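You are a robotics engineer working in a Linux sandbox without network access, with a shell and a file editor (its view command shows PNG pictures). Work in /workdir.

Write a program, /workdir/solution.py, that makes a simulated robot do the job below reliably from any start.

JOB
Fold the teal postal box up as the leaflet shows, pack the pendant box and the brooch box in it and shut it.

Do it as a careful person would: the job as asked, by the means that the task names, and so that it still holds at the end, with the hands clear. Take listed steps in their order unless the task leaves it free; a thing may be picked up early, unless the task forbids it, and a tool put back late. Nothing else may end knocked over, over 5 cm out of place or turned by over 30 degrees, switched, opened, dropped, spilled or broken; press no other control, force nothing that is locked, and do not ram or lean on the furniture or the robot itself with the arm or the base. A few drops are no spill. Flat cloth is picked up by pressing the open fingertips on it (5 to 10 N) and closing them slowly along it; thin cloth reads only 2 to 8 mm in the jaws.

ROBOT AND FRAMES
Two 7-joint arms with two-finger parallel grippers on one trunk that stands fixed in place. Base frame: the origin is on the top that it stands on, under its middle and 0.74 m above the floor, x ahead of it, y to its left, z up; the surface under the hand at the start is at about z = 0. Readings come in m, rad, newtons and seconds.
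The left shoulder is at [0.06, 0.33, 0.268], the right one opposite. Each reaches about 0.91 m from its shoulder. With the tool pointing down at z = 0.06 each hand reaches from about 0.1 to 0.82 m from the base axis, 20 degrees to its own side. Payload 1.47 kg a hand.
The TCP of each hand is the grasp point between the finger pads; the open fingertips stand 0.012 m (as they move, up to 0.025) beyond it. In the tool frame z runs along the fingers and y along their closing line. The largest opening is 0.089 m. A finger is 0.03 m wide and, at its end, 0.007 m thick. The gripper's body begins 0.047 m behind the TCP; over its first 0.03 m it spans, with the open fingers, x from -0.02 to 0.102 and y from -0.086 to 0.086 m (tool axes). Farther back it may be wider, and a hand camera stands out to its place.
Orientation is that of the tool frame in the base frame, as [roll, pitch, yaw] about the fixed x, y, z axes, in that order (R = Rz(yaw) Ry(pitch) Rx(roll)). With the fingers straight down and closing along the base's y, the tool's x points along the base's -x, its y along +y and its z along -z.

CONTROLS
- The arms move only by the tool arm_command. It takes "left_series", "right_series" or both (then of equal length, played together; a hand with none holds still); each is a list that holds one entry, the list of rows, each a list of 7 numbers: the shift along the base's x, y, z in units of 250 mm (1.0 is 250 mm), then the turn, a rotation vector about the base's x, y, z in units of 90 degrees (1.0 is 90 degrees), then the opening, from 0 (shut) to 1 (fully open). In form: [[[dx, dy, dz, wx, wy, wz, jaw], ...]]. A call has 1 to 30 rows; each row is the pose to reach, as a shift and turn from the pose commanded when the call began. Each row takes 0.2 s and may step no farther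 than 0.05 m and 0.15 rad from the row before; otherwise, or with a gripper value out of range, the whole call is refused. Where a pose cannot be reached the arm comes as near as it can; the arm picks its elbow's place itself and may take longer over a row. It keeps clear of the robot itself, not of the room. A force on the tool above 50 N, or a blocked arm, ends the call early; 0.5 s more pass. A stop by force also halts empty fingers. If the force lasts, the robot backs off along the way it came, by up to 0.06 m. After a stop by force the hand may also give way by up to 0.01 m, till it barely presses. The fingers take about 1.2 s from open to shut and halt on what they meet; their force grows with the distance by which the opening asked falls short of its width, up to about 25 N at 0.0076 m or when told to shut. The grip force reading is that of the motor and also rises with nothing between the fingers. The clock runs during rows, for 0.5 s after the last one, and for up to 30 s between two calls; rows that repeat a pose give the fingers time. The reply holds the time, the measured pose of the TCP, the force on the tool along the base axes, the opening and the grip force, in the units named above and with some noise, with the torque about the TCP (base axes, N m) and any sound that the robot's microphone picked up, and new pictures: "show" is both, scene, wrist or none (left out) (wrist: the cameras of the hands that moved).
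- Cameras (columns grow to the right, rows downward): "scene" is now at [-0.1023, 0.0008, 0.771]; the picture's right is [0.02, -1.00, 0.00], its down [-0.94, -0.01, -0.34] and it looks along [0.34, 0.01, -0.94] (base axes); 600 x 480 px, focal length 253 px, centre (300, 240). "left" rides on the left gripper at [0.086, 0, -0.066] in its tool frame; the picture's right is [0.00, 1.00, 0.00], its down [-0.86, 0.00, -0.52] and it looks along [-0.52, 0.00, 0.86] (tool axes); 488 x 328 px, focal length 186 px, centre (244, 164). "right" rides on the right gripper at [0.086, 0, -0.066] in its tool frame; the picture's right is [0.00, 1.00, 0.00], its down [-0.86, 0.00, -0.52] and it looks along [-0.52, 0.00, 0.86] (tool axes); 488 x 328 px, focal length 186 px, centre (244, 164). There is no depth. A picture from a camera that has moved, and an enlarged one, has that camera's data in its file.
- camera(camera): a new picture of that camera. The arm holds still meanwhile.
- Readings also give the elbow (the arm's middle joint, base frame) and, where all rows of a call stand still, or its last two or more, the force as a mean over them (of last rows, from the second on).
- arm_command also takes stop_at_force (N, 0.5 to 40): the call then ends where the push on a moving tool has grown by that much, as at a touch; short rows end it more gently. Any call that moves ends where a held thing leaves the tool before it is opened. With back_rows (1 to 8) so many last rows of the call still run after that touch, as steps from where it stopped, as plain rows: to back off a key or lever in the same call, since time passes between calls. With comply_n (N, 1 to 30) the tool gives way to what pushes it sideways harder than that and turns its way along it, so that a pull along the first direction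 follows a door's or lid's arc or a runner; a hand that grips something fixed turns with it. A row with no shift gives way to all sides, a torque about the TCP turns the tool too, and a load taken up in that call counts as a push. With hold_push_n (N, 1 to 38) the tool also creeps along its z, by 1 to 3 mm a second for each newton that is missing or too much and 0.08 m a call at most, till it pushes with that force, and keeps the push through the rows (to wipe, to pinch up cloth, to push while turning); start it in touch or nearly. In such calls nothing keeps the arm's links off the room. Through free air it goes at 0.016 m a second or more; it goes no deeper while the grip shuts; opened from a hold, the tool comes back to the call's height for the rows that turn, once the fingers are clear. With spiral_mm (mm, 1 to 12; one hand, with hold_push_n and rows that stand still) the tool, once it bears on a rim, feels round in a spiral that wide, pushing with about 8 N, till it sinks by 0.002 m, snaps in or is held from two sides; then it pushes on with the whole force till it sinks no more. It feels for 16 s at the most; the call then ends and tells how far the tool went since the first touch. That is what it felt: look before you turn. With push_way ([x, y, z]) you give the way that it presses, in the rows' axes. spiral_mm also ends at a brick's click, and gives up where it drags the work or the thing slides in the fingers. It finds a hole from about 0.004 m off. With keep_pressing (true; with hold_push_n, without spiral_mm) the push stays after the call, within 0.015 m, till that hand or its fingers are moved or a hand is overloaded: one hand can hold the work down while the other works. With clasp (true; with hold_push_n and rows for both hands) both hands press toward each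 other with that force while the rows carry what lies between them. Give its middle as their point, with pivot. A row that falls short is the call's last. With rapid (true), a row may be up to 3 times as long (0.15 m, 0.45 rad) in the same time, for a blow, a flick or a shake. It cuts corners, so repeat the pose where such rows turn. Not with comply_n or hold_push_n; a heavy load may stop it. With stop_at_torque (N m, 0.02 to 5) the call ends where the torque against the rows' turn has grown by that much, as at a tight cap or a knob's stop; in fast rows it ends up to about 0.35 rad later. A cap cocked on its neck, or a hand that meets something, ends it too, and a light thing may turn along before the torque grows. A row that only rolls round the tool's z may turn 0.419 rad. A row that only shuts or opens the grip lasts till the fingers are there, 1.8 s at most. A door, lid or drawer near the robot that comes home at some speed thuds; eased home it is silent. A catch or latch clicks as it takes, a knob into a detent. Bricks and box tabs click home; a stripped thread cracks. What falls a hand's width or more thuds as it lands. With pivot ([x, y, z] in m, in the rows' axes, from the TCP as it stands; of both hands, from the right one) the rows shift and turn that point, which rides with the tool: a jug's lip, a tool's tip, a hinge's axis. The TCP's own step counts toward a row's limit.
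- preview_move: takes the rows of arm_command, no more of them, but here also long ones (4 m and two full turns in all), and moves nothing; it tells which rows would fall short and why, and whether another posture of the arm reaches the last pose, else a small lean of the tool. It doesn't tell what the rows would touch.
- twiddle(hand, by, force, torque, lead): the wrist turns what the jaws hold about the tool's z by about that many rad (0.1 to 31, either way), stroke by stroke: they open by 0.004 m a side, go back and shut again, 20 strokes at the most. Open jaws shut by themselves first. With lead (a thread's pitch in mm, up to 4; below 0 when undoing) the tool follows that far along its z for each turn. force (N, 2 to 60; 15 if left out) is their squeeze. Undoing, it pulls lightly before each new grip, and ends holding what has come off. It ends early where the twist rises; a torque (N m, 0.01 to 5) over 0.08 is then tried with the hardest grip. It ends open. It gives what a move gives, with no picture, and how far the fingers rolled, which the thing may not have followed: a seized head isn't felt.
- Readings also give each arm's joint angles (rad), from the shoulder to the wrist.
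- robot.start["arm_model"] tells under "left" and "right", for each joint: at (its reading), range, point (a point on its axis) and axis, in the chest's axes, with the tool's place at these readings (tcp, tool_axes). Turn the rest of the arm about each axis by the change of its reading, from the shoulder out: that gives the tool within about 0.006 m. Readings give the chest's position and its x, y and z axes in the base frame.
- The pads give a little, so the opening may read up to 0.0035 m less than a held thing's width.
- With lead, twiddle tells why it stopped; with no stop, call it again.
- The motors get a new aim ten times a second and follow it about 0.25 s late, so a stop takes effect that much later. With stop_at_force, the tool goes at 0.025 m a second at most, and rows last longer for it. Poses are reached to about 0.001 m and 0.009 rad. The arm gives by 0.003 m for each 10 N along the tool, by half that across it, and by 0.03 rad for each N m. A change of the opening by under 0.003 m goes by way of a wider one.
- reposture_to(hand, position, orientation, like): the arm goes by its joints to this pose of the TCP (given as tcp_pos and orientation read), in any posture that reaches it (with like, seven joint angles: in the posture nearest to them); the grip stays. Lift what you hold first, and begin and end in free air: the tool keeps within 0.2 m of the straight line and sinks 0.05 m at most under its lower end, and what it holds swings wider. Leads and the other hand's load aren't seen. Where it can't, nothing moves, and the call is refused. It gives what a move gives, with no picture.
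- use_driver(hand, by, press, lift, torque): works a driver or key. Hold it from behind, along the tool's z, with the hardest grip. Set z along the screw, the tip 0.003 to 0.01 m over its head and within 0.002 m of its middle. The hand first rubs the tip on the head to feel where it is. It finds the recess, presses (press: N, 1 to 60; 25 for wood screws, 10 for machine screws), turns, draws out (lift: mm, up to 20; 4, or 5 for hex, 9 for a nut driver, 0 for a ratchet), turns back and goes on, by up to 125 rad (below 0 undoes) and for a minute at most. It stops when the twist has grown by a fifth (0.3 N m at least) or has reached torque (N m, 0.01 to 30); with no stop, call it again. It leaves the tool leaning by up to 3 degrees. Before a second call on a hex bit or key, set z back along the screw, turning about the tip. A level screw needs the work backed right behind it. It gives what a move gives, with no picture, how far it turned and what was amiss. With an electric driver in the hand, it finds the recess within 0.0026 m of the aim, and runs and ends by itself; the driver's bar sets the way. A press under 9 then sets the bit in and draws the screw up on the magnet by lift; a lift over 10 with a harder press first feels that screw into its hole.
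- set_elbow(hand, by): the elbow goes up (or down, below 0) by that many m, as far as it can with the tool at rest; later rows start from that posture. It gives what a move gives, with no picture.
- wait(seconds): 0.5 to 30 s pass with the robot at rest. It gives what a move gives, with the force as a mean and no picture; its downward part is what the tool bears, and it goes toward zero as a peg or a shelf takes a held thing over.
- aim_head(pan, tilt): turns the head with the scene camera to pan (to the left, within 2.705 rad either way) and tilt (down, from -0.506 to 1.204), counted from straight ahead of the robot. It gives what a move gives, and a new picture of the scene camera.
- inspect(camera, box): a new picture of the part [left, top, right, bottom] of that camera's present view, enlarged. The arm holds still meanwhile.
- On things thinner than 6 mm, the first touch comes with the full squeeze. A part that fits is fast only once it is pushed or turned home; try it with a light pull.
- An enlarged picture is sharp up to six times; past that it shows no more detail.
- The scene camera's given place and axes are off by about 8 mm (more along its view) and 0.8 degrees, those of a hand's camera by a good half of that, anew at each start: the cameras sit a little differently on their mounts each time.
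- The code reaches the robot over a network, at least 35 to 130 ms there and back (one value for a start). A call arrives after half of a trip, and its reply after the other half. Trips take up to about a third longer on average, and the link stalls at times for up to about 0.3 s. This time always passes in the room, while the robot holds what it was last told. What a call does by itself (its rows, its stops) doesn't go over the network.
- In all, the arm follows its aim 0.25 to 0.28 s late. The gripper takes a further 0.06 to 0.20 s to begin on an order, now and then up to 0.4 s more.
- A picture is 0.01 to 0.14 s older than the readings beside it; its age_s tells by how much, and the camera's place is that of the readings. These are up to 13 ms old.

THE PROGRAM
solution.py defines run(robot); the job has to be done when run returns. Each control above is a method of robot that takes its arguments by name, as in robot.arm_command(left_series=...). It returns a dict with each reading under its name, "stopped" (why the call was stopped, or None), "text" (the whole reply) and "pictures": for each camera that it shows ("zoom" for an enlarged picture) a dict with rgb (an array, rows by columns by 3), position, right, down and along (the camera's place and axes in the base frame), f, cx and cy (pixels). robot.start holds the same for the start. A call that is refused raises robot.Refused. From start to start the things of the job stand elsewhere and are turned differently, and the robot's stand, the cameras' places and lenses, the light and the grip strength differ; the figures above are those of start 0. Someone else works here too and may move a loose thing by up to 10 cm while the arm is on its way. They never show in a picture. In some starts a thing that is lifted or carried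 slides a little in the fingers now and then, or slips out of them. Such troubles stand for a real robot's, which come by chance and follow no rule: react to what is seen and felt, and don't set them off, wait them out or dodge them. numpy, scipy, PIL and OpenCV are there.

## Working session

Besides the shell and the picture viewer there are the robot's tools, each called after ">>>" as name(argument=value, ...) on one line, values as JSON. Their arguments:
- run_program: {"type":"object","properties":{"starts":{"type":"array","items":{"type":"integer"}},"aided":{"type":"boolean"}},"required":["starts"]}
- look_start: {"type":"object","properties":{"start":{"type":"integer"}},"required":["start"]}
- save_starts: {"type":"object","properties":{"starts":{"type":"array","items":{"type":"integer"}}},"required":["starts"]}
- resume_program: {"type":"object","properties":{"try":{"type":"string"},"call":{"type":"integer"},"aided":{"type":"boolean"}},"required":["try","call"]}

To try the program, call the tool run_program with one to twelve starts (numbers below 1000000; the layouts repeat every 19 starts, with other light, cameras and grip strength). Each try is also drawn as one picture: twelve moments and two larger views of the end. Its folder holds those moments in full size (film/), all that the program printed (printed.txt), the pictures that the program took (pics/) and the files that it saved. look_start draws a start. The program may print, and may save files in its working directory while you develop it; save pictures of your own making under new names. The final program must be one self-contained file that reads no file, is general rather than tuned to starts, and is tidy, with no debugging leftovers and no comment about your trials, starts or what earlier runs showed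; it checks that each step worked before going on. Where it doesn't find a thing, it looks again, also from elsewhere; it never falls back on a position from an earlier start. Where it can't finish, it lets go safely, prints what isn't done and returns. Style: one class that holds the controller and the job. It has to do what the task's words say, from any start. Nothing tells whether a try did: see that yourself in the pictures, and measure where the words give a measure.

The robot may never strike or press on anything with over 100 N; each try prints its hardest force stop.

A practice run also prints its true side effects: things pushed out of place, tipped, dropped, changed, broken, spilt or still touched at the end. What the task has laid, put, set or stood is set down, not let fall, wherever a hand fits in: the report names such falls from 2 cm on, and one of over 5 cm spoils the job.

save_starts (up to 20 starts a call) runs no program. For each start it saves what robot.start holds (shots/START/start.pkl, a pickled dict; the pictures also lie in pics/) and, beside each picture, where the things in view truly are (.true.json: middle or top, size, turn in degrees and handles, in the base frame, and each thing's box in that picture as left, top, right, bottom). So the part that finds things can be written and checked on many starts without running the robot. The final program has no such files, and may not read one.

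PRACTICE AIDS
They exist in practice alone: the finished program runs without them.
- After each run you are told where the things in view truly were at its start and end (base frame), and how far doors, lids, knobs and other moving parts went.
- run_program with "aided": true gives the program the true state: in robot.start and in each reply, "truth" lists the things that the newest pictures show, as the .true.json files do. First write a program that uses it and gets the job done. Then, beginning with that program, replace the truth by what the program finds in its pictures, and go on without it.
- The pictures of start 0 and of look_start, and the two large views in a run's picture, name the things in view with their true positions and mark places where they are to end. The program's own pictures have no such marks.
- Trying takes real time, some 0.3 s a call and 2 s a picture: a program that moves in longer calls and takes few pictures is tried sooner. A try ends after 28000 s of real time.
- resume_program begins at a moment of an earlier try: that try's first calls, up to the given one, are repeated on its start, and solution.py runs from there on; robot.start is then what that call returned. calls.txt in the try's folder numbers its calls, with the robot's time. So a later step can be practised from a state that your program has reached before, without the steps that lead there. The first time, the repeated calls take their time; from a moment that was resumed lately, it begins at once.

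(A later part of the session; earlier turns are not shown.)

```bash
cd /workdir && cat src/h_tasks.py
```

```text
    # Holding and touching

    def hover(self, shape=None):
        """A height at which the fingers clear the box."""
        return max(100, *(self.surface(BOX, folds={**(shape or {}), 'reared': reared})[:, 2].max()
                          + 30 for reared in (0, 1)))

    @staticmethod
    def holds_at(spots, aways):
        """Kinds of hold, leaning away or upright, each at all of some spots, the best first."""
        kinds = [(away + behind, away, lean, 44) for away in aways
                 for behind, lean in ((0, 24), (0, 12), (180, 18))]
        kinds += [(camera, 0, 0, 24) for camera in (0, 90, 180, 270)]
        return [[touching((*spot, CARD), UP, tool(*kind), opening) for spot in spots]
                for *kind, opening in kinds]

    def with_holds(self, works, shapes, holds):
        """Options that pair each path with holds that keep clear of it and of the box."""
        points = np.concatenate([self.surface(BOX, folds=shapes[i]) for i in (1, -1)])
        standing = as_balls(points[points[:, 2] > 14])
        height = max(self.hover(shapes[i]) for i in (0, -1))
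        holds = [[[raised(hold, height), hold] for hold in kind
                  if gap(self.hand_balls(hold), standing) > -3
                  and (self.hand_balls(hold)[4:] @ [0, 0, 1, -1]).min() > 8] for kind in holds]
        options = []
        for path, act in works:
            busy = np.array([self.hand_balls(point) for point in spaced(path, 40, 15)])
            for kind in holds:
                options += [Option(hold, path, act) for hold in kind
                            if gap(self.hand_balls(hold[1]), busy).min() > 3
                            and gap(self.hand_balls(hold[0]), busy[[0, -1]]).min() > SHYNESS + 3][:1]
        return options

    def hold(self, hand, path, against=None, force=28, steady=False):
        """Press the box down with one hand, braced against a push that is to come.

        A steady hold is kept by the robot's force control, so that it outlasts a stop.
        """
        self.go(hand, path[:1])
        self.go(hand, [lifted(path[-1], 8)], 5, stop_at_force=12)
        depth = 1
        for _ in range(8):
            self.go(hand, [lifted(path[-1], -depth)], 4, rest=2)
            lack = force - self.force(hand)[2]
            if -6 < lack < 3:
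                break
            # The arm's stiffness varies tenfold with its posture, so the steps begin small.
            stiffness = max((force - lack) / max(depth, 1), 1)
            depth += np.clip(lack / stiffness, -2, np.clip(0.6 * depth, 1.2, 5))
        pinned = self.measured(hand).tip
        if lack > 0.3 * force or abs(pinned[2] - path[-1].tip[2]) > 7:
            raise Setback(f'the {hand} hand does not hold the box down')
        if against is not None:
            brace = np.clip((self.force(hand) + 6 * against) * [1, 1, 0] / 1.3, -10, 10)
            self.go(hand, [path[-1]._replace(tip=path[-1].tip + brace - 1.2 * depth * UP)], 2, rest=2)
            self.note(BOX, self.pose + (self.measured(hand).tip - pinned) * [1, 1, 0])
        if steady:
            self.move(hand, [self.aim[hand]], rest=3, hold_push_n=force, keep_pressing=True,
                      push_way=[0, 0, -1])
        if self.box_has_moved():
            raise Setback(f'the box is not in its place under the {hand} hand')

    def bite(self, hand, edge, out, camera, force):
        """Press the sides of the fingers against an edge on the table, so as to lift it.

        Gives how far out the edge really is, and how far in and up the hand must aim from there.
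        """
        def at(outside, height):
            return [touching(edge + outside * out + height * UP, out, tool(camera), 25)]

        self.go(hand, at(8, 60) + at(8, 8))
        for height in (-0.5, -1.5):
            self.go(hand, at(8, height), 4, rest=2)
            if self.force(hand)[2] > 2:
                break
        idle, start = self.force(hand) @ out, self.tip(hand)
        if self.measured(hand).tip[2] > 1.8:
            raise Setback('the fingers came down on the card')
        for outside in (-3, -6, -9):
            self.go(hand, at(outside, -0.5), 3, rest=2)
            if self.force(hand) @ out - idle > 3:
                break
        else:
            raise Setback('no edge was felt')
        shift, depth, height = 8 + (self.tip(hand) - start) @ out, force / 2.2, -1.5
        for _ in range(5):
            self.go(hand, at(shift - depth, height), 2, rest=3)
            lack, support = force + idle - self.force(hand) @ out, self.force(hand)[2]
            above = (self.tip(hand) - start)[2]
            if abs(lack) < 2 and above < 0.6 and support < 5:
                break
            depth += np.clip(lack / 2, -3, 3)
            height += -above - 0.5 if above > 0.4 else np.clip((support - 2) / 4, 0, 3)
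        return shift, depth, height + 0.5

    def pinch(self, hand, width):
        self.set_jaws(hand, 0, rest=3)
        found = self.measured(hand).opening
        if not width - 5 < found < width + 3:
            raise Setback(f'the fingers closed to {found:.0f} mm, not to {width:.0f} mm')

    # Folding a panel up from the table

    @staticmethod
    def arc(hinge, outward, length, camera, angle, depth=0, lift=0):
        """Where the fingers push a panel: on its edge till it stands, then on its face."""
        out = np.r_[ray(outward), 0]
        axes = tool(camera, outward, np.interp(angle, (60, 130), (0, 10)))
        if angle <= 90:
            short = length < 60
            far = (length * cos(angle) + 1.5 * sin(angle)
                   - depth * np.interp(angle, (20, 60) if short else (30, 70), (1, 0)))
            under = np.interp(angle, (0, 15, 40, 90), (0, 0.7, 5, 7) if short else (0, 0.7, 2, 5))
            lift *= np.interp(angle, (10, 25) if short and lift > 0 else (40, 70), (1, 0))
            return touching(hinge + far * out + (length * sin(angle) - under + lift) * UP, out, axes, 25)
        normal = out * sin(angle) - UP * cos(angle)
        far = length - np.interp(angle, (90, 110), (7, 12))
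        return touching(hinge + (out * cos(angle) + UP * sin(angle)) * far + 1.5 * (normal + UP),
                        normal, axes, 25)

    def crease_task(self, crease, options, shapes, least):
        """The task to make a crease keep an angle; the more tries it took, the less will do."""
        name = f'fold the {crease}'
        return Task(name, options, shapes,
                    shapes[0][crease] >= least - np.clip(3 * self.tries[name] - 3, 0, 9))

    def fold_task(self, crease, outward, length, end, least, holds, shape, force=14, dwell=1,
                  offsets=(0,)):
        """Fold a crease so far that it keeps at least some angle when it has sprung back."""
        reared = float(PANELS[crease].hinge[1] > 60)
        shapes = [shape] + [{**shape, 'reared': reared, crease: angle}
                            for angle in (*range(0, min(end, 110), 12), 0.6 * (end - 15) + dwell / 4)]
        options, out = [], np.r_[ray(outward), 0]
        for offset in offsets:
            aside = offset * ray(outward + 90)
            hinge = np.r_[PANELS[crease].hinge + aside, 0]
            works = []
            for camera in (outward, outward + 180):
                arc = partial(self.arc, hinge, outward, length, camera)
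                path = [arc(0, -8), *map(arc, (30, 60, min(end, 90), end)), arc(0.5 * end - 20, -12)]
                works.append(([raised(path[0], self.hover(shape)), *path,
                               raised(path[-1], self.hover(shapes[-1]))],
                              partial(self.fold, crease, hinge, outward, length, camera, end,
                                      force, dwell)))
            along = np.r_[aside[0], max(aside[1], SLOTS), 0]
            options += self.with_holds(works, shapes, [
                [hold._replace(tip=hold.tip + along) for hold in kind] for kind in holds])
        return self.crease_task(crease, options, shapes, least)

    def fold(self, crease, hinge, outward, length, camera, end, force, dwell, hand, hold):
        out, start = np.r_[ray(outward), 0], self.folds[crease]
        self.hold(OTHER[hand], hold, out)
        shift = depth = lift = 0
        low = length * sin(start) < 18
        if low:
            shift, depth, lift = self.bite(hand, hinge + length * cos(start) * out, out, camera,
                                           force if start < 8 else force / 2)
        arc = partial(self.arc, hinge + shift * out, outward, length, camera)
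        if not low:
            entry = lifted(arc(start, -12), -8)
            self.go(hand, [raised(entry, self.hover()), entry, lifted(arc(start), -8)], 20)
        angles = [angle for angle in (*range(5, 50, 5), *range(50, end, 10), end)
                  if angle > min(start + 3, end - 1)]
        self.go(hand, [arc(angle, depth, lift) for angle in angles if angle <= 90],
                5 if length < 60 else 10, rest=1)
        if end > 90:
            self.go(hand, [arc(angle) for angle in angles if angle > 90], 10, rest=1)
        self.call('wait', seconds=dwell)
        loose = 0.5 * end - 20
        back = [arc(angle, 0, -5) for angle in np.arange(end - 12, loose, -12)] + [arc(loose, -12)]
        self.go(hand, [point._replace(opening=30) for point in back], 15)

    def side_task(self, name, shape):
        s = SIDE[name]
        holds = self.holds_at([(-u * s, 0) for u in (20, 35, 50, 62)], [90 + 90 * s])
        return self.fold_task(f'{name} side', 90 - 90 * s, 44.5, 142, 80, holds, shape, dwell=30,
                              offsets=(0, 30, -30))

    def wing_task(self, name, shape):
        s = SIDE[name]
        holds = self.holds_at([(-u * s, 181) for u in (20, 35, 50, 60)], [90 + 90 * s])
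        return self.fold_task(f'{name} wing', 90 - 90 * s, 36.5, 172, 84, holds, shape)

    def flap_task(self, shape):
        """The flap is left springy, for its rubbing on the inner wall keeps the lid shut."""
        holds = self.holds_at([(0, v) for v in (165, 150, 135, 124)], [270])
        return self.fold_task('flap', 90, 37, 100, 38, holds, shape)

    def back_wall_task(self, shape):
        """The back crease is the stiffest, so the body is reared up against the pinned wall."""
        holds = [[touching((0, 95, CARD), UP, tool(90, 90, 38), 20)]]
        return self.fold_task('back wall', 270, 129.5, 84, 25, holds, shape, force=9, dwell=8)

    # The ears

    def ear_path(self, s, t, camera, angle, outside=0):
        """Where the shut fingers push an ear, low down, so as not to bend the side out."""
        axes = tool(camera)
        along = np.array([-s * sin(angle), t * cos(angle), 0])
        normal = np.array([s * cos(angle), t * sin(angle), 0])
        x, y = np.abs(normal @ axes[:, :2])
        thick = max(15 * x + 10.5 * y, 8 * x + 16.5 * y)
        return way([89 * s, 61 * t, 12] + 38 * along + (1.5 + outside + thick) * normal, axes, 8)

    def ear_task(self, name, which, least, shape):
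        s, t, crease = SIDE[name], 1 if which == 'back' else -1, f'{name} {which} ear'
        end = 168 if which == 'back' else 160
        shapes = [shape] + [{**shape, crease: angle} for angle in range(0, 110, 12)]
        shapes.append({**shape, crease: 0.52 * end, f'{name} side': min(shape[f'{name} side'], 77)})
        start, works = max(shape[crease] - 25, 0), []
        for camera in 90 - 90 * s + np.array([0, 90, -90, 180]):
            at = partial(self.ear_path, s, t, camera)
            entry = at(start, 22 if start < 20 else 3)
            path = [raised(entry, 100), entry, at(90), at(end), at(55), raised(at(55), 100)]
            works.append((path, partial(self.ear, at, entry, start, end)))
        far = max(-30 * t, SLOTS)
        spots = [(-35 * s, 0), (-55 * s, 0), (-55 * s, far), (0, far), (-50 * s, 150)]
        options = self.with_holds(works, shapes, self.holds_at(spots, [90 + 90 * s, 180 + 90 * t]))
        return self.crease_task(crease, options, shapes, least)

    def ear(self, at, entry, start, end, hand, hold):
        self.hold(OTHER[hand], hold, force=18)
        self.go(hand, [raised(entry, 100), entry], 30)
        self.go(hand, [at(angle) for angle in (*np.arange(start, end, 15), end)], 12, rest=3)
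        self.go(hand, [at(angle) for angle in (*range(end - 20, 60, -20), 55)], 25)

    def straighten_task(self, name, shape):
        """Folding its ears bends a side outward, which lifts their tips into the front's way."""
        options = []
        for v, camera in itertools.product((0, 25, -25), (90, 270)):
            grip = way((88 * SIDE[name], v, 22), tool(camera), 50)
            options.append(Option(None, [raised(grip, 100), grip, raised(grip, 100)],
                                  partial(self.straighten, grip)))
        return self.crease_task(f'{name} side', options, [shape, {**shape, f'{name} side': 83}], 80)

    def straighten(self, grip, hand, _):
        self.go(hand, [raised(grip, 100)])
        self.go(hand, [grip], 5, stop_at_force=12)
        self.pinch(hand, CARD)
        self.call('wait', seconds=10)
        self.set_jaws(hand, grip.opening)

    # The front wall

    @staticmethod
    def front_edge(wall, top):
        """The lower corner of the inner wall's free edge, with its two creases bent."""
        far, high = (45.2 * ray(wall) + 6.5 * ray(wall + top / 2) + 43 * ray(wall + top)
                     + 1.5 * ray(wall + top - 90))
        return np.array([0, -64 - far, 1.5 + high])

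    def curl_task(self, shape):
        """Lift the front off the table and curl it, far enough for the fingers to take it."""
        shapes = [shape] + [{**shape, 'front wall': wall, 'wall top': top}
                            for wall in (0, 13, 26, 55, 40) for top in (0, 20, 65, 43)]
        out, works = np.array([0, -1, 0]), []
        for camera in (270, 90):
            over = [touching((0, v, z), out, tool(camera, 270, 20), 25) for v, z in
                    ((-85, 66), (-50, 68), (-36, 62), (-50, 72), (-90, 72), (-150, 70))]
            start = touching((0, -166, 0), out, tool(camera), 25)
            arc = partial(self.arc, np.array([0, -64, 0]), 270, 48, camera)
            path = [raised(start, 100), start, over[0], over[2], over[-1], arc(0, -54), arc(68),
                    raised(arc(10, -35), 100)]
            works.append((path, partial(self.curl, camera, over, arc)))
        options = self.with_holds(works, shapes, self.holds_at([(0, 38), (0, 48)], [90]))
        done = shape['front wall'] > 22 and shape['front wall'] + shape['wall top'] > 55
        return Task('curl the front wall', options, shapes, done)

    def curl(self, camera, over, arc, hand, hold):
        out = np.array([0, -1, 0])
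        self.hold(OTHER[hand], hold, out)
        if self.folds['wall top'] < 30:
            edge = self.front_edge(self.folds['front wall'], self.folds['wall top'])
            if edge[2] < 18:
                path = []
                shift, depth, lift = self.bite(hand, edge * [1, 1, 0], out, camera,
                                               11 if edge[2] < 6 else 6)
            else:
                shift, depth, lift = 0, 0, -8
                path = [touching(edge + far * out + lift * UP, out, tool(camera), 25)
                        for far in (12, -5)]
                self.go(hand, [raised(path[0], 100), path[0]])
            for angle in (3, 6, 9, 12, 16, 20, 25, 30):
                point = self.front_edge(angle, 2 * angle)
                if point[1] > edge[1] + 6 or edge[2] < 6:
                    point += ((shift - depth * np.interp(angle, (10, 25), (1, 0.6))) * out
                              + (lift - max(angle - 10, 0) / 2) * UP)
                    path.append(touching(point, out, tool(camera, 270, max(angle - 12, 0) * 0.8), 25))
            self.go(hand, path, 3)
            self.go(hand, over[:3], 6)
            self.go(hand, over[3:], 15)
        # The wall's top creases more readily than its foot, so the foot is folded once more.
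        self.go(hand, [raised(arc(0, -54), 70), arc(0, -54, 4)], 20)
        self.go(hand, [arc(0, -15, 4)], 5, stop_at_force=12)
        self.go(hand, [arc(angle, 3) for angle in range(5, 70, 7)], 5, rest=3)
        self.go(hand, [point._replace(opening=30) for point in (arc(45), arc(20, -35))], 15)

    def lock_task(self, shape):
        """Stand the front wall up, roll the inner wall over the ears and seat its tabs."""
        curl = self.curl_task(shape)
        if not curl.done:
            return curl
        shapes = [shape] + [{**shape, 'front wall': wall, 'wall top': top, 'inner wall': inner}
                            for wall in (30, 50, 70) for top, inner in ((45, 0), (45, 25), (50, 50))]
        shapes.append({**shape, **LOCKED})
        works = []
        for camera in (0, 180):
            path = [way((0, -64 - far, z), tool(camera, 270, lean), opening,
                        (0, cos(camera) * opening / 2)) for far, z, lean, opening in (
                (122, 100, 40, 42), (120, 14, 40, 42), (100, 14, 40, 42), (85, 23, 40, 42),
                (60, 36, 40, 42), (12, 36, 40, 42), (3.5, 36, 40, 42), (3.5, 30, 38, 42),
                (3.5, 24, 35, 42), (2.5, 26, 26, 42), (2, 26, 18, 38), (2, 25, 9, 34),
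                (2, 24, 0, 30), (2, 18, 0, 30), (2, 12, 0, 26), (2, 6, 0, 26))]
            works.append(([*path[:2], path[6], path[-1], raised(path[-1], 100)],
                          partial(self.lock, path)))
        options = self.with_holds(works, shapes, self.holds_at([(0, 38), (0, 48)], [90]))
        return Task('lock the front wall', options, shapes, self.is_locked(shape))

    def lock(self, path, hand, hold):
        def upright(v, z, opening):
            return way((0, v, z), path[-1].axes, opening)

        self.hold(OTHER[hand], hold, steady=True)
        self.go(hand, path[:2], 30)
        self.go(hand, path[2:-3], 10, 5, rest=1)
        if self.tip(hand)[2] > path[-4].tip[2] + 8:
            raise Setback('the inner wall does not roll over the ears')
        self.go(hand, path[-3:], 5, stop_at_force=25)
        self.rise(OTHER[hand], 60)
        self.go(hand, [upright(-57, 6, 18), upright(-60, 7, 0)], 2, rest=3)
        self.pinch(hand, 9.5)
        self.go(hand, [upright(-60.5, 7, 30)], rest=1)
        self.go(hand, [upright(-60.5, 56, 30), upright(-53, 56, 4)], rest=2)
        self.go(hand, [upright(-53, 43, 4)], 3, rest=2)

    # Setting the body down, and shutting the lid

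    def lower_task(self, shape):
        """Rock the reared body back onto its floor, by one of its sides."""
        top, options = shape['back wall'], []
        for ahead, s, camera in itertools.product((0.5, 0, 1), (1, -1), (90, 270)):
            path = [way(turn((-angle, 0, 0)) @ (87 * s, -74, 22) + (0, 64, 1.5),
                        tool(camera, 90, angle - ahead * top), 36) for angle in np.linspace(top, 0, 6)]
            entry, leave = (point._replace(tip=point.tip - 50 * point.axes[:, 2])
                            for point in (path[0], path[-1]))
            path = [raised(entry, self.hover(shape)), entry, *path, leave, lifted(leave, 60)]
            options.append(Option(None, path, partial(self.lower, path)))
        shapes = [{**shape, 'reared': reared} for reared in (shape['reared'], 0.5, 0)]
        return Task('set the body down', options, shapes, not shape['reared'])

    def lower(self, path, hand, _):
        self.go(hand, path[:1])
        self.go(hand, path[1:3], 5, stop_at_force=12)
        self.pinch(hand, CARD)
        self.go(hand, [point._replace(opening=0) for point in path[3:-2]], 6, 3, holding=True)
        self.set_jaws(hand, 36)
        self.go(hand, path[-2:], 20)

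    @staticmethod
    def lid_path(u, camera, wall, lid):
        """The stretches of the way that shuts the lid, with the open fingers astride it.

        The rear finger pushes the lid over; the front one bends the flap and guides it in.
        """
        def on_lid(wall, slope, far):
            return (64, 1.5) + 45.3 * ray(wall) + far * ray(slope) + 1.5 * ray(slope - 90)

        def finger(point, lean, opening=88, which=1):
            return way((u, *point), tool(camera, 90, lean), opening,
                       (0, -which * cos(camera) * opening / 2))

        def pushing(slope, wall=None):
            slopes = (60, 70, 80, 90, 100, 110, 120, 130, 140, 148)
            usual, far, lean = (np.interp(slope, slopes, values) for values in (
                (60, 68, 76, 82, 86, 88, 90, 90, 90, 90), (101, 98, 92, 84, 76, 70, 68, 68, 68, 68),
                (28, 28, 28, 28, 27, 26, 24, 21, 17, 14)))
            wall = min(usual, slope) if wall is None else wall
            if slope <= 62:
                return finger(on_lid(wall, slope, 119.2) - 18 * ray(62), 28)
            return finger(on_lid(wall, slope, far), lean)

        def bending(wall, slope, flap):
            rear = on_lid(wall, slope, 68)
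            front = (on_lid(wall, slope, 117.7) - 1.5 * ray(slope - 90) + 29 * ray(slope + flap)
                     + 1.5 * ray(slope + flap - 90))
            run, climb = rear - front
            return finger(rear, -np.degrees(np.arctan2(climb, run)), np.hypot(run, climb))

        start = pushing(wall + lid, wall)
        start = start._replace(tip=start.tip + 10 * np.r_[0, ray(-28)])
        entry = start._replace(tip=start.tip - 65 * start.axes[:, 2])
        over = [pushing(slope) for slope in (*range(20, 150, 10), 148) if slope > wall + lid + 3]
        bend = [bending(*angles) for angles in
                ((89, 148, 47), (89, 148, 60), (89, 148, 72), (88, 149, 85), (87, 152, 97))]
        guide = [finger((v, z), lean, 56, -1) for v, z, lean in (
            (-47, 63, -11), (-47, 54, -15), (-48, 52, -10), (-50, 52, -5), (-56, 52, -2),
            (-64, 56, 8), (-90, 58, 12))]
        return [lifted(entry, 30), entry, start], over, bend, guide

    def shut_task(self, shape):
        options = []
        for s in (1, -1):
            hold = way((-25 * s, -70, 44), tool(270, 270, 32), 50)
            for camera in (90 - 90 * s,):
                stretches = self.lid_path(48 * s, camera, shape['back wall'], shape['lid'])
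                path = [*stretches[0], *stretches[1][::3], *stretches[3][1::5],
                        stretches[3][-1]._replace(tip=np.array([110 * s, -50, 110]))]
                options.append(Option([raised(hold, 130), hold], path,
                                      partial(self.shut, stretches, path[-1])))
        shapes = [shape] + [{**shape, 'back wall': wall, 'lid': lid}
                            for wall in (35, 50, 65, 80) for lid in (0, 20, 40, 60)]
        shapes += [{**shape, 'back wall': 88, 'lid': lid, 'flap': flap}
                   for lid, flap in ((60, 50), (75, 75), (85, 60), (92, 88))]
        return Task('shut the lid', options, shapes, shape['back wall'] + shape['lid'] > 174)

    def shut(self, stretches, away, hand, hold):
        entry, over, bend, guide = stretches
        self.hold(OTHER[hand], hold, force=22, steady=True)
        self.go(hand, entry, 20, rest=2)
        try:
            self.go(hand, over, 5, stop_at_force=20)
            self.tuck(hand, over[-1], bend, guide)
        except Setback:
            self.go(hand, [*over[::-1], *entry[::-1]], 10)
            raise
        self.call('wait', seconds=15)
        self.go(hand, [lifted(guide[-1], 15)], 4)
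        self.go(hand, [away])

    def tuck(self, hand, start, bend, guide):
        """Bend the flap and guide it in; from farther back, if its edge catches."""
        for inward, limit in ((0, 8), (4, 11), (4, 18)):
            path = [point._replace(tip=point.tip + (0, inward, 0)) for point in (*bend, *guide[:3])]
            reached = [start]
            try:
                for stretch, force in ((path[:len(bend)], 18), (path[len(bend):] + guide[3:], limit)):
                    self.go(hand, stretch, 2.5, 2, rest=2, stop_at_force=force)
                    reached += stretch
                return
            except Setback:
                self.go(hand, reached[::-1], 4, 3, rest=2)
        raise Setback('the flap does not go in')
```

```bash
cd /workdir && cat src/i_job.py
```

```text
    # Looking

    def views(self, cameras=('scene', *HANDS)):
        return [self.see(camera) for camera in cameras]

    def head_view(self, pan):
        return self.see('scene', self.call('aim_head', pan=pan, tilt=1.2)['pictures']['scene'])

    def look(self, thing=BOX, shapes=(), **cameras):
        """Bring a thing's pose up to date, if need be by searching from elsewhere.

        Gives how far it is from where it was thought to be; no end far if the arms had to move.
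        """
        thought = self.poses[thing]
        if self.find(thing, self.views(**cameras), shapes):
            return np.inf if thought is None else pose_distance(thought, self.poses[thing])
        for skip in range(0, 10, 2):
            self.rest(skip)
            views = [self.head_view(pan) for pan in ((0.6, -0.6, 0.0) if skip else (0.0,))]
            if self.find(thing, views + self.views(HANDS), shapes):
                return np.inf
        raise Setback(f'the {thing} is not to be seen')

    def box_has_moved(self):
        """Look at the box with the arms as they are; whether it is seen to be elsewhere."""
        thought = self.pose
        return self.find(BOX, self.views()) and pose_distance(thought, self.pose) > 8

    def survey(self):
        """Find the table, the walls, the leaflet and the things; gives the views taken."""
        pictures = [self.robot.start['pictures']['scene'],
                    self.call('aim_head', pan=0.0, tilt=1.2)['pictures']['scene']]
        for _ in range(2):
            views = [self.see('scene', picture) for picture in pictures]
            self.find_table(views)
        fits = [self.refine(BOX, views, pose) for pose in self.guesses(BOX, views)]
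        if fits:
            self.refine(BOX, views, max(fits, key=QUALITY).pose, cameras=['scene'])
        self.find(BOX, views)
        if self.find_leaflet(views) < 0.3:
            views += [self.head_view(pan) for pan in (2.2, 1.0, -2.2, -1.0, 0.0)]
            self.find_leaflet(views)
        for item in ITEMS:
            self.find(item, views)
        self.rest()
        if self.pose is None:
            self.look()
        return views

    def calibrate(self, overview):
        """Learn how the cameras sit on their mounts, from views of the blank from all sides."""
        for _ in range(3):
            mounts, views = dict(self.mounts), [self.see('scene')]
            for hand, (side, height) in itertools.product(HANDS, ((0, 80), (120, 240), (240, 140))):
                paths = [[way((u, v, height), tool(side + aside), OPEN)]
                         for u, v in ((0, 50), (0, 130), (0, -30), (80, 50), (-80, 50))
                         for aside in (0, 35, -35)]
                task = Task('view', [Option(None, path, None) for path in paths], [self.folds], False)
                plan = self.rate(task, self.pose[None], 30, [hand])[1][0]
                if plan and self.approach(plan.postures, plan.balls):
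                    views.append(self.see(hand))
            self.rest()
            views = [self.masked(view, BOX) for view in (*views, self.see('scene'))]
            fit = self.refine(BOX, views, self.pose, cameras=list(self.mounts),
                              reaches=(24, 12, 8, 5, 3, 2))
            self.dev('calibrated', fit)
            if fit.quality > 0.7:
                self.note(BOX, fit.pose)
                self.find_table([*overview, views[-1]])
                self.find_leaflet([*overview, views[-1]])
                return
            self.mounts = mounts
            self.look()
        raise Setback('the cameras do not agree on where the blank is')

    # Moving the small boxes

    @staticmethod
    def item_grips(item, lean, lengthwise, off_middle):
        """Ways to take a small box, with the width that each one grips."""
        width = ITEMS[item][lengthwise]
        return [(way((*(off_middle - lean / 5) * ray(camera + behind), 4 + 15 * sin(lean)),
                     tool(camera, camera + behind, lean), min(width + 24, OPEN)), width)
                for camera in np.array([90, 270]) - 90 * lengthwise
                for behind in ((0, 180) if lean else (0,))]

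    @staticmethod
    def errand(grip, poses, heights, base):
        """The way from above a small box, through its poses, to above where it is set down."""
        return [lifted(placed(grip, pose), height) for pose, height in zip(
            (poses[0], poses[0], *poses, poses[-1], poses[-1]), (95, 0, *heights, base, 95))]

    def carry_heights(self, item, poses):
        """How high a small box must be held to clear the other things, and no higher."""
        things = np.concatenate([self.surface(thing, pose)[::2] for thing, pose in self.poses.items()
                                 if thing != item and pose is not None])
        heights = np.full(poses.shape[:-1], 165)
        for level in (100, 50, 46, 20, 5):
            higher = cKDTree(np.r_[things[things[:, 2] > level, :2], [(1e4, 0)]])
            heights[higher.query(poses[..., :2])[0] > 85] = level + 5
        return heights

    def errands(self, item, kinds, spots, bearings, costs, base):
        """Plans, the best first, to take a small box to one of some spots."""
        start, ignore = self.poses[item], [item, *self.contents()]
        shares = np.linspace(0, 1, 20)[:, None, None]
        for kind, style in itertools.product(kinds, STYLES):
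            found = []
            for hand, (grip, width) in itertools.product(HANDS, self.item_grips(item, *kind)):
                pick = [placed(point, start[None]) for point in (lifted(grip, 95), grip)]
                if self.track(hand, pick, style, ignore)[2].min() < 5:
                    continue
                changes = wrap(bearings - np.degrees(np.arctan2(*pick[0].axes[0, 1::-1, 0])))
                changes = [change for change in (*changes, *changes - 360 * np.sign(changes))
                           if abs(change) < (100 if len(bearings) > 2 else 290)]
                cases = np.array(list(itertools.product(range(len(spots)), changes,
                                                        (0, 90, -90, 180, -180))))
                which = cases[:, 0].astype(int)
                shift = np.c_[spots[which] - start[:2], cases[:, 1]]
                aside = shift[:, [1, 0, 2]] * [1, -1, 0] * cases[:, 2:]
                poses = start + shares * shift + np.sin(np.pi * shares) * aside / (
                    np.linalg.norm(shift[:, :2], axis=1, keepdims=True) + 1)
                heights = self.carry_heights(item, poses)
                first, balls, room = self.track(hand, self.errand(grip, poses, heights, base),
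                                                style, ignore)
                swept = np.array([self.box_room(self.rim(item), some, ITEMS) for some in poses])
                room = np.minimum(room.min(1), swept.min(0) + np.maximum(8 - swept[0], 0))
                score = (costs[which] + np.linalg.norm(np.diff(poses, axis=0), axis=2).sum(0)
                         + 8 * heights.mean(0) - 25 * np.minimum(room, 20) + 1e6 * (room < 5))
                i = score.argmin()
                if room[i] >= 5:
                    found.append(Errand(score[i], hand, first[i], balls[i], grip, width, poses[:, i]))
            yield from sorted(found, key=lambda errand: errand.score)[:2]

    def transfer(self, item, kinds, spots, bearings, costs, base=0):
        """Take a small box to one of some spots, low over the table; whether a hand can."""
        for _ in range(5):
            for errand in self.errands(item, kinds, spots, bearings, costs, base):
                if self.approach({errand.hand: errand.posture}, errand.balls):
                    break
            else:
                return False
            hand, poses = errand.hand, errand.poses
            self.set_jaws(hand, errand.grip.opening)
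            if self.look(item, cameras=[hand]) < 15:
                break
        else:
            raise Setback(f'the {item} does not stay in its place')
        poses = poses + np.linspace(pose_change(poses[0], self.poses[item]), 0, len(poses))
        grip = placed(errand.grip, poses[0])
        try:
            self.move(hand, [lifted(grip, 95)])
            self.move(hand, [grip], 5, rest=1, stop_at_force=15)
            self.pinch(hand, errand.width)
            if not self.convey(item, errand, poses, base):
                self.convey(item, errand, poses[::-1], 0)
                raise Setback(f'the place for the {item} has changed')
        finally:
            self.set_jaws(hand, min(self.measured(hand).opening + 8, OPEN))
            self.rise(hand, 100)
            self.set_jaws(hand, OPEN)
            self.look(item, cameras=[hand])
        return True

    def convey(self, item, errand, poses, base):
        """Carry a gripped small box through poses and set it down; whether its place is free."""
        hand, heights = errand.hand, self.carry_heights(item, poses)
        path = self.errand(errand.grip._replace(opening=0), poses, heights, base)
        self.move(hand, path[2:-2], 25, 6, holding=True)
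        self.note(item, poses[-1])
        self.pinch(hand, errand.width)
        if base and self.box_has_moved():
            return False
        try:
            self.move(hand, [lifted(path[-2], 10)], 5, holding=True, stop_at_force=10)
        except Setback:
            self.aim[hand] = self.aim[hand]._replace(opening=0)
            self.move(hand, path[-3:-2], 10)
            self.find(BOX, self.views())
            return False
        self.move(hand, path[-2:-1], 3, rest=2, holding=True)
        return True

    def free_spots(self, item):
        """Spots with room for a small box, and which of them each hand reaches with ease."""
        poses = np.array(list(itertools.product(range(100, 760, 50), range(-700, 750, 50), [0.0])))
        ring = np.array([(*65 * ray(angle), 5) for angle in range(0, 360, 45)])
        box = cKDTree(self.surface(BOX, self.pose)[:, :2])
        poses = poses[(self.box_room(ring, poses, [item]) > 10) & (box.query(poses[:, :2])[0] > 90)]
        reached = []
        for hand in HANDS:
            rooms = [self.track(hand, [placed(way((0, 0, z), tool(camera), 76), poses)
                                       for z in (100, 4)], STYLES[0], [item])[2].min(1)
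                     for camera in (0, 90, 180, 270)]
            far = np.linalg.norm(poses[:, :2] - self.arms[hand]['points'][0, :2], axis=1)
            reached.append((np.sort(rooms, 0)[-2] > 20) & (far < 680))
        return poses[:, :2], np.array(reached)

    def draw_out(self, item):
        """Press on a small box that no hand can grip, and drag it to where it has more room."""
        start, half = self.poses[item], np.divide(ITEMS[item], (2, 2, 1))
        pulls = 110 * np.c_[ray(BEARINGS), 0 * BEARINGS]
        box = cKDTree(self.surface(BOX, self.pose)[:, :2])
        space = np.minimum(self.box_room(self.rim(item), start + pulls, [item]),
                           box.query((start + pulls)[:, :2])[0] + 20)
        spots = np.array(list(itertools.product((0, -1, 1), (0, -1, 1), [1]))) * (half - (13, 13, 0))
        presses = [touching(spot, UP, tool(camera, camera + behind, lean), 8)
                   for lean in (0, 20, 35, 50) for spot in place(spots, start)
                   for camera in range(0, 360, 30) for behind in (0, 180)]
        tips, axes, _ = map(np.array, zip(*presses))
        for pull, hand, style in itertools.product(pulls[np.argsort(-space)[:3]], HANDS, STYLES):
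            path = [Way(tips + share * pull - back * axes[..., 2], axes, 8)
                    for share, back in ((0, 80), (0, 0), (0.5, 0), (1, 0), (1, 80))]
            first, balls, room = self.track(hand, path, style, [item])
            room = np.minimum(room.min(1), 15)
            for i in np.argsort(-room, kind='stable')[:3]:
                print('   draw', hand, style, pull, room[i], presses[i].tip, presses[i].axes[:, 2], presses[i].axes[:, 0])
                if room[i] > 2 and self.approach({hand: first[i]}, balls[i]):
                    return self.drag(item, hand, [Way(point.tip[i], axes[i], 8) for point in path])

    def drag(self, item, hand, path):
        try:
            self.move(hand, path[:1], rest=2)
            self.move(hand, [lifted(path[1], 3)], 5, stop_at_force=10)
            press = {'hold_push_n': 8, 'push_way': [0, 0, -1]}
            self.move(hand, path[1:2], rest=3, **press)
            self.move(hand, path[2:4], 8, **press)
        finally:
            now = self.measured(hand)
            self.move(hand, [Way(now.tip - 80 * now.axes[:, 2], now.axes, 30)], 15)
            self.look(item)

    def deliver(self, item, kinds, goals, *details):
        """Transfer a small box; where no hand can, by way of a spot that is easier to reach."""
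        if self.transfer(item, kinds, goals, *details):
            return
        spots, reached = self.free_spots(item)
        hands = reached.sum(0) * (np.linalg.norm(spots - self.poses[item][:2], axis=1) > 40)
        spots = spots[hands >= hands.max(initial=1)]
        costs = 2 * cKDTree(goals).query(spots)[0]
        best = np.argsort(costs)[:25]
        if not (len(best) and self.transfer(item, GRIPS, spots[best], BEARINGS, costs[best])
                and self.transfer(item, kinds, goals, *details)):
            raise Setback(f'no hand can take the {item} where it is to go')

    def clear_away(self, item):
        """Set a small box aside, out of the space that the folding needs."""
        def remoteness(spots):
            return np.linalg.norm(spots[..., None, :2] - [self.pose[:2], (260, 0)], axis=-1).min(-1)

        self.look(item, cameras=['scene'])
        spots, reached = self.free_spots(item)
        enough = min(380, remoteness(spots[reached.any(0)]).max() - 60)
        if remoteness(self.poses[item]) < enough:
            costs = 5 * np.maximum(480 - remoteness(spots), 0)
            order = np.argsort(costs + np.linalg.norm(spots - self.poses[item][:2], axis=1))
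            best = np.concatenate([order[(mine & (remoteness(spots) > enough + 10))[order]][:15]
                                   for mine in reached])
            self.deliver(item, GRIPS, spots[best], BEARINGS, costs[best])

    def clear_table(self):
        """Set the small boxes aside, with a few tries; the job may also do without."""
        for item in ITEMS:
            for _ in range(4 * (item not in self.contents())):
                try:
                    self.clear_away(item)
                    break
                except Setback as setback:
                    print(f'  setback: {setback}')

    def pack_task(self, item, u, shape):
        paths = [[way((u, 0, z), tool(camera), 60) for z in (self.hover(shape), 7)]
                 for camera in (0, 180)]
        options = [Option(None, path, partial(self.pack, item, u)) for path in paths]
        return Task(f'pack the {item}', options, [shape], item in self.contents())

    def pack(self, item, u, *_):
        upright = GRIPS[:1 if item == 'pendant box' else 2]
        self.deliver(item, upright, place(np.array([(u, 0, 0)]), self.pose)[:, :2],
                     self.pose[2] + np.array([0, 180]), np.zeros(1), CARD)

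    # Moving the postal box

    def shift(self, stages):
        """Slide the box to a place where the hands can do the next tasks."""
        self.bad_places.append(self.pose)
        view = self.see('scene')
        for item in set(ITEMS) - set(self.contents()):
            self.check_on(item, view)
        poses, grips, graph = self.carry_map()
        count, flat = len(poses), grips[0][1].tip[2] <= CARD
        here = pose_distance(poses, self.pose).argmin()
        target = self.best_place(stages, poses, dijkstra(graph, False, here)[:count])
        if target is None:
            self.forget_setbacks()
            self.clear_table()
            raise Setback('there is no place where the next step can be done')
        print('   shift from', self.pose.round(), 'to', poses[target].round())
        costs, onward = dijkstra(graph, False, target, return_predecessors=True)
        idle = 0
        while pose_distance(self.pose, poses[target]) > (12 if flat else 7) and idle < 3:
            before = self.pose
            detours = np.tile(pose_distance(poses, self.pose), len(grips))
            scores = np.where(detours < 45, 3 * detours + costs[count:], np.inf)
            for node in count + np.argsort(scores)[:min(np.isfinite(scores).sum(), 60)]:
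                (hand, grip), leg = grips[node // count - 1], []
                while node >= count:
                    leg.append(poses[node % count])
                    node = onward[node]
                if self.carry(hand, grip, np.array(leg[len(leg) > 1:]), flat):
                    break
            else:
                raise Setback('the box cannot be carried on from here')
            if flat and self.next_task(stages[0], 7):
                return
            idle += 0.2 + (pose_distance(before, self.pose) < 10)

    def carry(self, hand, grip, leg, flat):
        """Slide the box through poses, as far as one grip allows; whether it allows any."""
        distance = pose_distance(self.pose, leg)
        if distance[-1] < 5:
            return False
        if flat:
            # Pressed card slips under the fingers, so it is drawn in short pulls that overshoot.
            leg = leg[:max(np.cumprod(distance < 130).sum(), 1)]
            more = pose_change(self.pose, leg[-1]) * min(0.7, 25 / (distance[len(leg) - 1] + 1))
            leg = np.r_[leg, leg[-1:] + more]
        ends = [placed(point, self.pose[None]) for point in (raised(grip, self.hover()), grip)]
        first, balls, room = self.track(hand, ends + [placed(grip, pose[None]) for pose in leg],
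                                        STYLES[0], self.contents())
        _, above, exits = self.track(hand, [placed(raised(grip, self.hover()), leg)], STYLES[0],
                                     self.contents())
        if room[0, :3].min() < 4:
            return False
        leg = leg[:max(np.cumprod((room[0, 2:] > 4) & (exits[:, 0] > 4)).sum(), 1)]
        if not self.approach({hand: first[0]}, np.r_[balls[0, :len(leg) + 2], above[len(leg) - 1]]):
            return False
        if self.look() > 12:
            return True
        try:
            self.go(hand, [raised(grip, self.hover()), lifted(grip, 8 if flat else 45)])
            if flat:
                self.go(hand, [lifted(grip, -1)], 5)
                self.move(hand, [self.aim[hand]], rest=3, hold_push_n=12)
                self.move(hand, [placed(grip, pose) for pose in leg], 12, 4, hold_push_n=12)
            else:
                self.go(hand, [lifted(grip, 1)], 5, stop_at_force=12)
                self.pinch(hand, CARD)
                shut = lifted(grip, 1)._replace(opening=0)
                self.move(hand, [placed(shut, pose) for pose in leg], 16, 5, rest=1, holding=True)
                self.set_jaws(hand, grip.opening)
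            self.note(BOX, self.pose + pose_change(self.pose, leg[-1]) * (0.6 if flat else 1))
        finally:
            self.rise(hand, self.hover())
            self.look()
        return True

    # The job

    def stages(self):
        """The leaflet's steps and the packing, in order; within a stage the order is free."""
        return [
            [partial(self.side_task, name) for name in SIDE],
            [partial(self.ear_task, name, which, 79) for name in SIDE for which in ('front', 'back')],
            [partial(self.straighten_task, name) for name in SIDE],
            [self.curl_task],
            [self.lock_task],
            [partial(self.ear_task, name, 'back', 84) for name in SIDE],
            [self.back_wall_task],
            [partial(self.wing_task, name) for name in SIDE] + [self.flap_task],
            [self.lower_task],
            [partial(self.pack_task, 'pendant box', -30), partial(self.pack_task, 'brooch box', 44)],
            [self.shut_task]]

    def perform(self, task, plan):
        print(f'{task.name} with the {plan.hand} hand')
        if not self.approach(plan.postures, plan.balls):
            self.barred[plan.hand].append(plan.postures[plan.hand])
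            raise Setback('the arms find no way past each other')
        if self.look() > 12:
            return
        self.tries[task.name] += 1
        try:
            plan.option.act(plan.hand, plan.option.hold)
        finally:
            self.rise(plan.hand, plan.option.path[-1].tip[2])
            if plan.option.hold:
                self.rise(OTHER[plan.hand], plan.option.hold[0].tip[2])
            self.look(BOX, task.shapes)

    def forget_setbacks(self):
        self.barred, self.bad_places = {hand: [] for hand in HANDS}, []

    def open_tasks(self, stage):
        return [task for task in (build(dict(self.folds)) for build in stage) if not task.done]

    def next_task(self, stage, least=5):
        """An open task that can be done where the box stands, with its plan."""
        for task in sorted(self.open_tasks(stage), key=lambda task: self.tries[task.name] // 2):
            (room,), (plan,) = self.rate(task, self.pose[None], 20)
            if room > least:
                return task, plan
        return None

    def work_through(self, stages):
        """Do the first stage's tasks, each till it is seen to be done.

        One that keeps failing is tried in another posture, and then with the box elsewhere.
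        """
        self.forget_setbacks()
        self.tries, here = Counter(), Counter()
        for _ in range(10 + 3 * len(stages[0])):
            if not self.open_tasks(stages[0]):
                return
            try:
                task, plan = self.next_task(stages[0]) or (None, None)
                if task is None or here[task.name] >= 4:
                    here.clear()
                    self.shift(stages)
                    continue
                here[task.name] += 1
                if here[task.name] > 1:
                    self.barred[plan.hand].append(plan.postures[plan.hand])
                self.perform(task, plan)
            except Setback as setback:
                print(f'  setback: {setback}')
        if tasks := self.open_tasks(stages[0]):
            raise Setback('could not ' + ' and '.join(task.name for task in tasks))

    def run(self):
        stages = self.stages()
        try:
            self.calibrate(self.survey())
            self.clear_table()
            while stages:
                self.work_through(stages)
                stages.pop(0)
            print('The postal box is folded, packed and shut.')
        except Setback as setback:
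            print(f'Not done: {setback}.')
        self.rest()


def run(robot):
    BoxFolder(robot).run()
```

```bash
cd /workdir && cat src/z_dev.py; cat ed.py; cat t28.py; cat t5.py; cat mk2.sh
```

```text
SHORT = {'left side': 'ls', 'right side': 'rs', 'left front ear': 'lfe', 'right front ear': 'rfe', 'left back ear': 'lbe',
         'right back ear': 'rbe', 'front wall': 'fw', 'wall top': 'wt', 'inner wall': 'iw', 'back wall': 'bw', 'lid': 'lid',
         'left wing': 'lw', 'right wing': 'rw', 'flap': 'fl'}
import builtins, os
LOG = open('log.txt', 'w')
def log(*a, show=False):
    builtins.print(*a, file=LOG, flush=True)
    if show: builtins.print(*a)
SEEN = Counter()
def print(*a):
    SEEN[str(a[0])[:50]] += 1
    log(*a, show=' with the ' not in str(a[0]) and 'shift' not in str(a[0]) and SEEN[str(a[0])[:50]] < 3)
_call = BoxFolder.call
def call(self, control, **arguments):
    reply = _call(self, control, **arguments)
    self.count = getattr(self, 'count', 0) + 1
    if not hasattr(self, 'truth'): self.truth = {}
    if control not in ('camera', 'aim_head'): self.truth = {}
    for t in reply.get('truth') or []:
        if control in ('camera', 'aim_head'):
            self.truth[t['name'].replace('teal postal box', '').strip().replace('lid ', '') or BOX] = t
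    if reply.get('stopped'):
        log('   STOP', self.count, reply['stopped'][:70], self.reading['left_force'], self.reading['right_force'], show='held thing' not in reply['stopped'])
    for line in reply['text'].split('\n'):
        if 'heard' in line or 'out of reach' in line: log('   !', self.count, line[:120], show='click' not in line)
    if control == 'arm_command' and self.pose is not None:
        h = 'left' if 'left_series' in arguments else 'right'
        builtins.print(self.count, h[0], self.tip(h), f'w{self.measured(h).opening:.0f}', self.force('left'), self.force('right'), ' '.join(f'{x:.2f}' for x in self.joints(h)[0]), file=TRACE, flush=True)
    if control in ('arm_command', 'reposture_to') and self.leaflet is not None:
        for h in HANDS:
            b = self.balls_now(h); c = self.room(b[None, 4:], list(ITEMS))[0]
            if c < 0: log('   tight', self.count, h, round(c), np.argmin([self.room(x[None], list(ITEMS)) for x in b[4:]]) + 4, self.measured(h).tip)
    for t in reply.get('truth') or []:
        if t['name'] == 'postal box leaflet' and self.leaflet is not None:
            now = np.r_[np.array(t['centre'][:2]) * 1000, t['yaw']]
            if np.abs(now - getattr(self, 'leaf', 0)).max() > 1.5:
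                self.leaf = now; e = self.leaflet + np.r_[ray(self.leaflet[2] + 90) * 96.5, 0] - now
                log('   LEAFLET', self.count, now, 'est err', e[:2] @ spin(now[2])[:2, :2], round(wrap(e[2], 180), 1))
    if control == 'wait' and arguments['seconds'] >= 1 and 'truth' in self.robot.start and PEEK:
        T = {t['name'].replace('teal postal box', '').strip().replace('lid ', ''): t for c in ('scene', *HANDS) for t in self.robot.camera(camera=c).get('truth') or []}
        self.count += 3
        log('      peek', ' '.join(f"{SHORT[k]}={t['now']:.0f}" for k, t in T.items() if k in SHORT and abs(t['now'] - self.folds[k]) > 8))
    return reply
PEEK = True
TRACE = open('trace.txt', 'w')
def dev(self, thing, fit):
    T = getattr(self, 'truth', {}); q, pose, folds = fit
    out = f'   [{getattr(self, "count", 0)}] {thing[:7]} q{q:.2f}'
    if pose is None: return log(out)
    out += ' %.0f,%.0f,%.0f' % tuple(pose)
    if thing in ITEMS:
        t = T.get(thing)
        if t: out += ' err %.1f %.1f %.1f' % tuple(np.r_[pose[:2] - np.array(t['centre'][:2]) * 1000, wrap(pose[2] - t['yaw'], 90)])
        return log(out)
    if BOX in T:
        yaw = T[BOX]['yaw']; flat = not T[BOX].get('tilt')
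        cs = [np.array(T[k]['pivot'][:2]) * 1000 - spin(yaw)[:2, :2] @ m for k, m in
              (('back wall', (0, 64)), ('front wall', (0, -64)), ('left side', (-86.5, 0)), ('right side', (86.5, 0))) if k in T and (flat or k == 'back wall')]
        if flat: cs.append(np.array(T[BOX]['centre'][:2]) * 1000)
        else: out += f' tilt{T[BOX]["tilt"]:.0f}'
        if cs: out += ' err ' + ' '.join(f'{x:.1f}' for x in np.r_[(pose[:2] - np.mean(cs, 0)) @ spin(yaw)[:2, :2], wrap(pose[2] - yaw)])
    last = self.__dict__.setdefault('last', {})
    for k, a in folds.items():
        t = T.get(k, {}).get('now', np.nan)
        if k in SHORT and (abs(a - last.get(k, 0)) > 6 or abs(a - t) > 7):
            out += f' {SHORT[k]}={a:.0f}' + (f'({t:.0f})' if abs(a - t) > 1.5 else '' if t == t else '?'); last[k] = a
    log(out + (' reared' if folds['reared'] else ''))
import pickle, copy
_find = BoxFolder.find
STATES = open('states.pkl', 'wb')
def find(self, thing, views, shapes=()):
    keep = {k: getattr(self, k, None) for k in ('aim', 'mounts', 'greys', 'table', 'edge_heights', 'leaflet', 'poses', 'folds', 'count', 'truth')}
    keep['aim'] = {h: tuple(w) for h, w in self.aim.items()}
    keep['reading'] = {k: v for k, v in self.reading.items() if k not in ('pictures', 'truth', 'text')}
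    pickle.dump((keep, thing, [v.camera for v in views], list(shapes)), STATES); STATES.flush()
    return _find(self, thing, views, shapes)
BoxFolder.find = find
BoxFolder.call, BoxFolder.dev = call, dev
np.set_printoptions(precision=1, suppress=True, linewidth=200)
"edit helpers"
def sub(f,a,b,n=1):
    s=open(f).read(); assert s.count(a)>=1,(f,a)
    if n: assert s.count(a)==n,(f,a,s.count(a))
    open(f,'w').write(s.replace(a,b))
def cut(f,a,b,new):
    s=open(f).read(); i=s.index(a); j=s.index(b,i) if b else len(s); open(f,'w').write(s[:i]+new+s[j:])
A,B,C,D,E,F,G,H,I,Z=[f'/workdir/src/{n}.py' for n in 'a_head b_class c_arms d_shape e_vision f_motion g_plan h_tasks i_job z_dev'.split()]
from dev import *
S=load(); globals().update({k:v for k,v in S.items() if not k.startswith('__')})
run,count,item=sys.argv[1],int(sys.argv[2]),sys.argv[3]+' box'
g=BoxFolder(Fake(int(run.split('start')[1])%19))
keep=[k for k,*_ in states(run) if k['count']<=count][-1]; restore(g,S,keep)
print(g.poses); g.approach=lambda *a:False; t=time.time()
g.draw_out(item); print(time.time()-t)
"offline kinematic dry run of the planner"
from dev import *; import sys,traceback
from scipy.spatial.transform import Rotation as Rot
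S=load(); W=pickle.load(open('worlds.pkl','rb')); B=S['BoxFolder']; HANDS=S['HANDS']; OTHER=S['OTHER']
class Dry(B):
    worst=(99,); task='start'
    def setq(s,h,q):
        _,_,t,a=s.links(h,q[None]); s.reading=dict(s.reading); s.reading[h+'_joint angles']=list(q); s.reading[h+'_tcp_pos']=t[0]/1000
        s.reading[h+'_orientation']=Rot.from_matrix(a[0]).as_euler('xyz'); s.reading[h+'_gripper_width']=s.aim[h].opening/1000
    def call(s,c,**k):
        s.n+=1
        if c=='reposture_to': s.setq(k['hand'],np.array(k['like']))
        return {'stopped':None,'text':''}
    def move(s,h,path,step=40,swing=7,**k):
        q=s.joints(h); s.n+=1
        for p in S['spaced']([s.aim[h],*path],60,15)[1:]:
            q,ok=s.follow(h,q,S['Way'](p.tip[None],p.axes[None],p.opening))
            b=s.balls(h,q,p.opening); I=list(S['ITEMS']); o=s.balls_now(OTHER[h]); gp=S['gap']
            c=dict(room=s.room(b[:,4:],I)[0],own=s.clearance(h,b,I)[0]+5,other=min(gp(b[0,4:17],o[4:]),gp(b[0,17:],o[4:17])),hands=gp(b[0,17:],o[17:])+12,joint=s.joint_room(h,q)[0]*100 if ok[0] else -1)
            k=min(c,key=c.get)
            if c[k]<s.worst[0]: s.worst=(c[k],k,h,q[0],p.tip,s.task,np.argmin([s.room(x[None],I) for x in b[0,4:]])+4)
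        s.aim[h]=path[-1]; s.setq(h,q[0])
    def look(s,thing=0,shapes=(),cameras=0):
        if shapes: s.folds=dict(shapes[-1])
        return 0
    def pinch(s,*a): pass
    def carry(s,h,grip,leg,flat):
        r=super().carry(h,grip,leg,flat)
        if r and flat: print('~',end='')
        return r
    def transfer(s,*a):
        r=super().transfer(*a); print('T' if r else 'x',end=''); return r
    def find(s,*a,**k): return None
    def check_on(s,*a): pass
    def see(s,*a): return None
    def hold(s,h,path,*a,**k): s.go(h,path)
    def bite(s,h,e,o,c,f): s.go(h,[S['touching'](e,o,S['tool'](c),25)]); return 0,0,0
    def force(s,h): return np.array([0,-5,0])
    def perform(s,t,p):
        o=p.option; d=lambda w:(int(np.degrees(np.arctan2(w.axes[1,0],w.axes[0,0]))),int(np.degrees(np.arccos(-w.axes[2,2].clip(-1,1)))))
        if V: print(f'{time.time()-s.t0:4.0f}s',d(o.path[0]),o.hold and (d(o.hold[1]),o.hold[1].tip[:2]),[round(q[2],1) for q in p.postures.values()],end=' ')
        s.task=t.name; super().perform(t,p); s.task='after '+t.name
        if s.worst[0]<4: print('      !!',*s.worst); s.worst=(99,)
V='-v' in sys.argv
if not V:
    import builtins
    S['print']=lambda *a,**k: None if ' with the ' in str(a[0]) else builtins.print(' >',a[-1],end='') if 'shift' in a[0] else builtins.print(*a,**k)
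for n in [int(a) for a in sys.argv[1:] if a!='-v'] or IDS:
    Dry.n=0; g=Dry(Fake(n)); g.t0=time.time(); g.__dict__.update(W[n]); print('==',n,g.pose,end='')
    try:
        g.rest()
        g.clear_table(); print(' items',[g.poses[i].round() for i in S['ITEMS']],end='')
        st=g.stages()
        while st: g.work_through(st); st.pop(0)
        print('   DONE',g.n,f'{time.time()-g.t0:.0f}s')
    except S['Setback'] as e: print('   FAILED',e,f'{time.time()-g.t0:.0f}s')
    sys.stdout.flush()
cat src/*.py > solution.py
```

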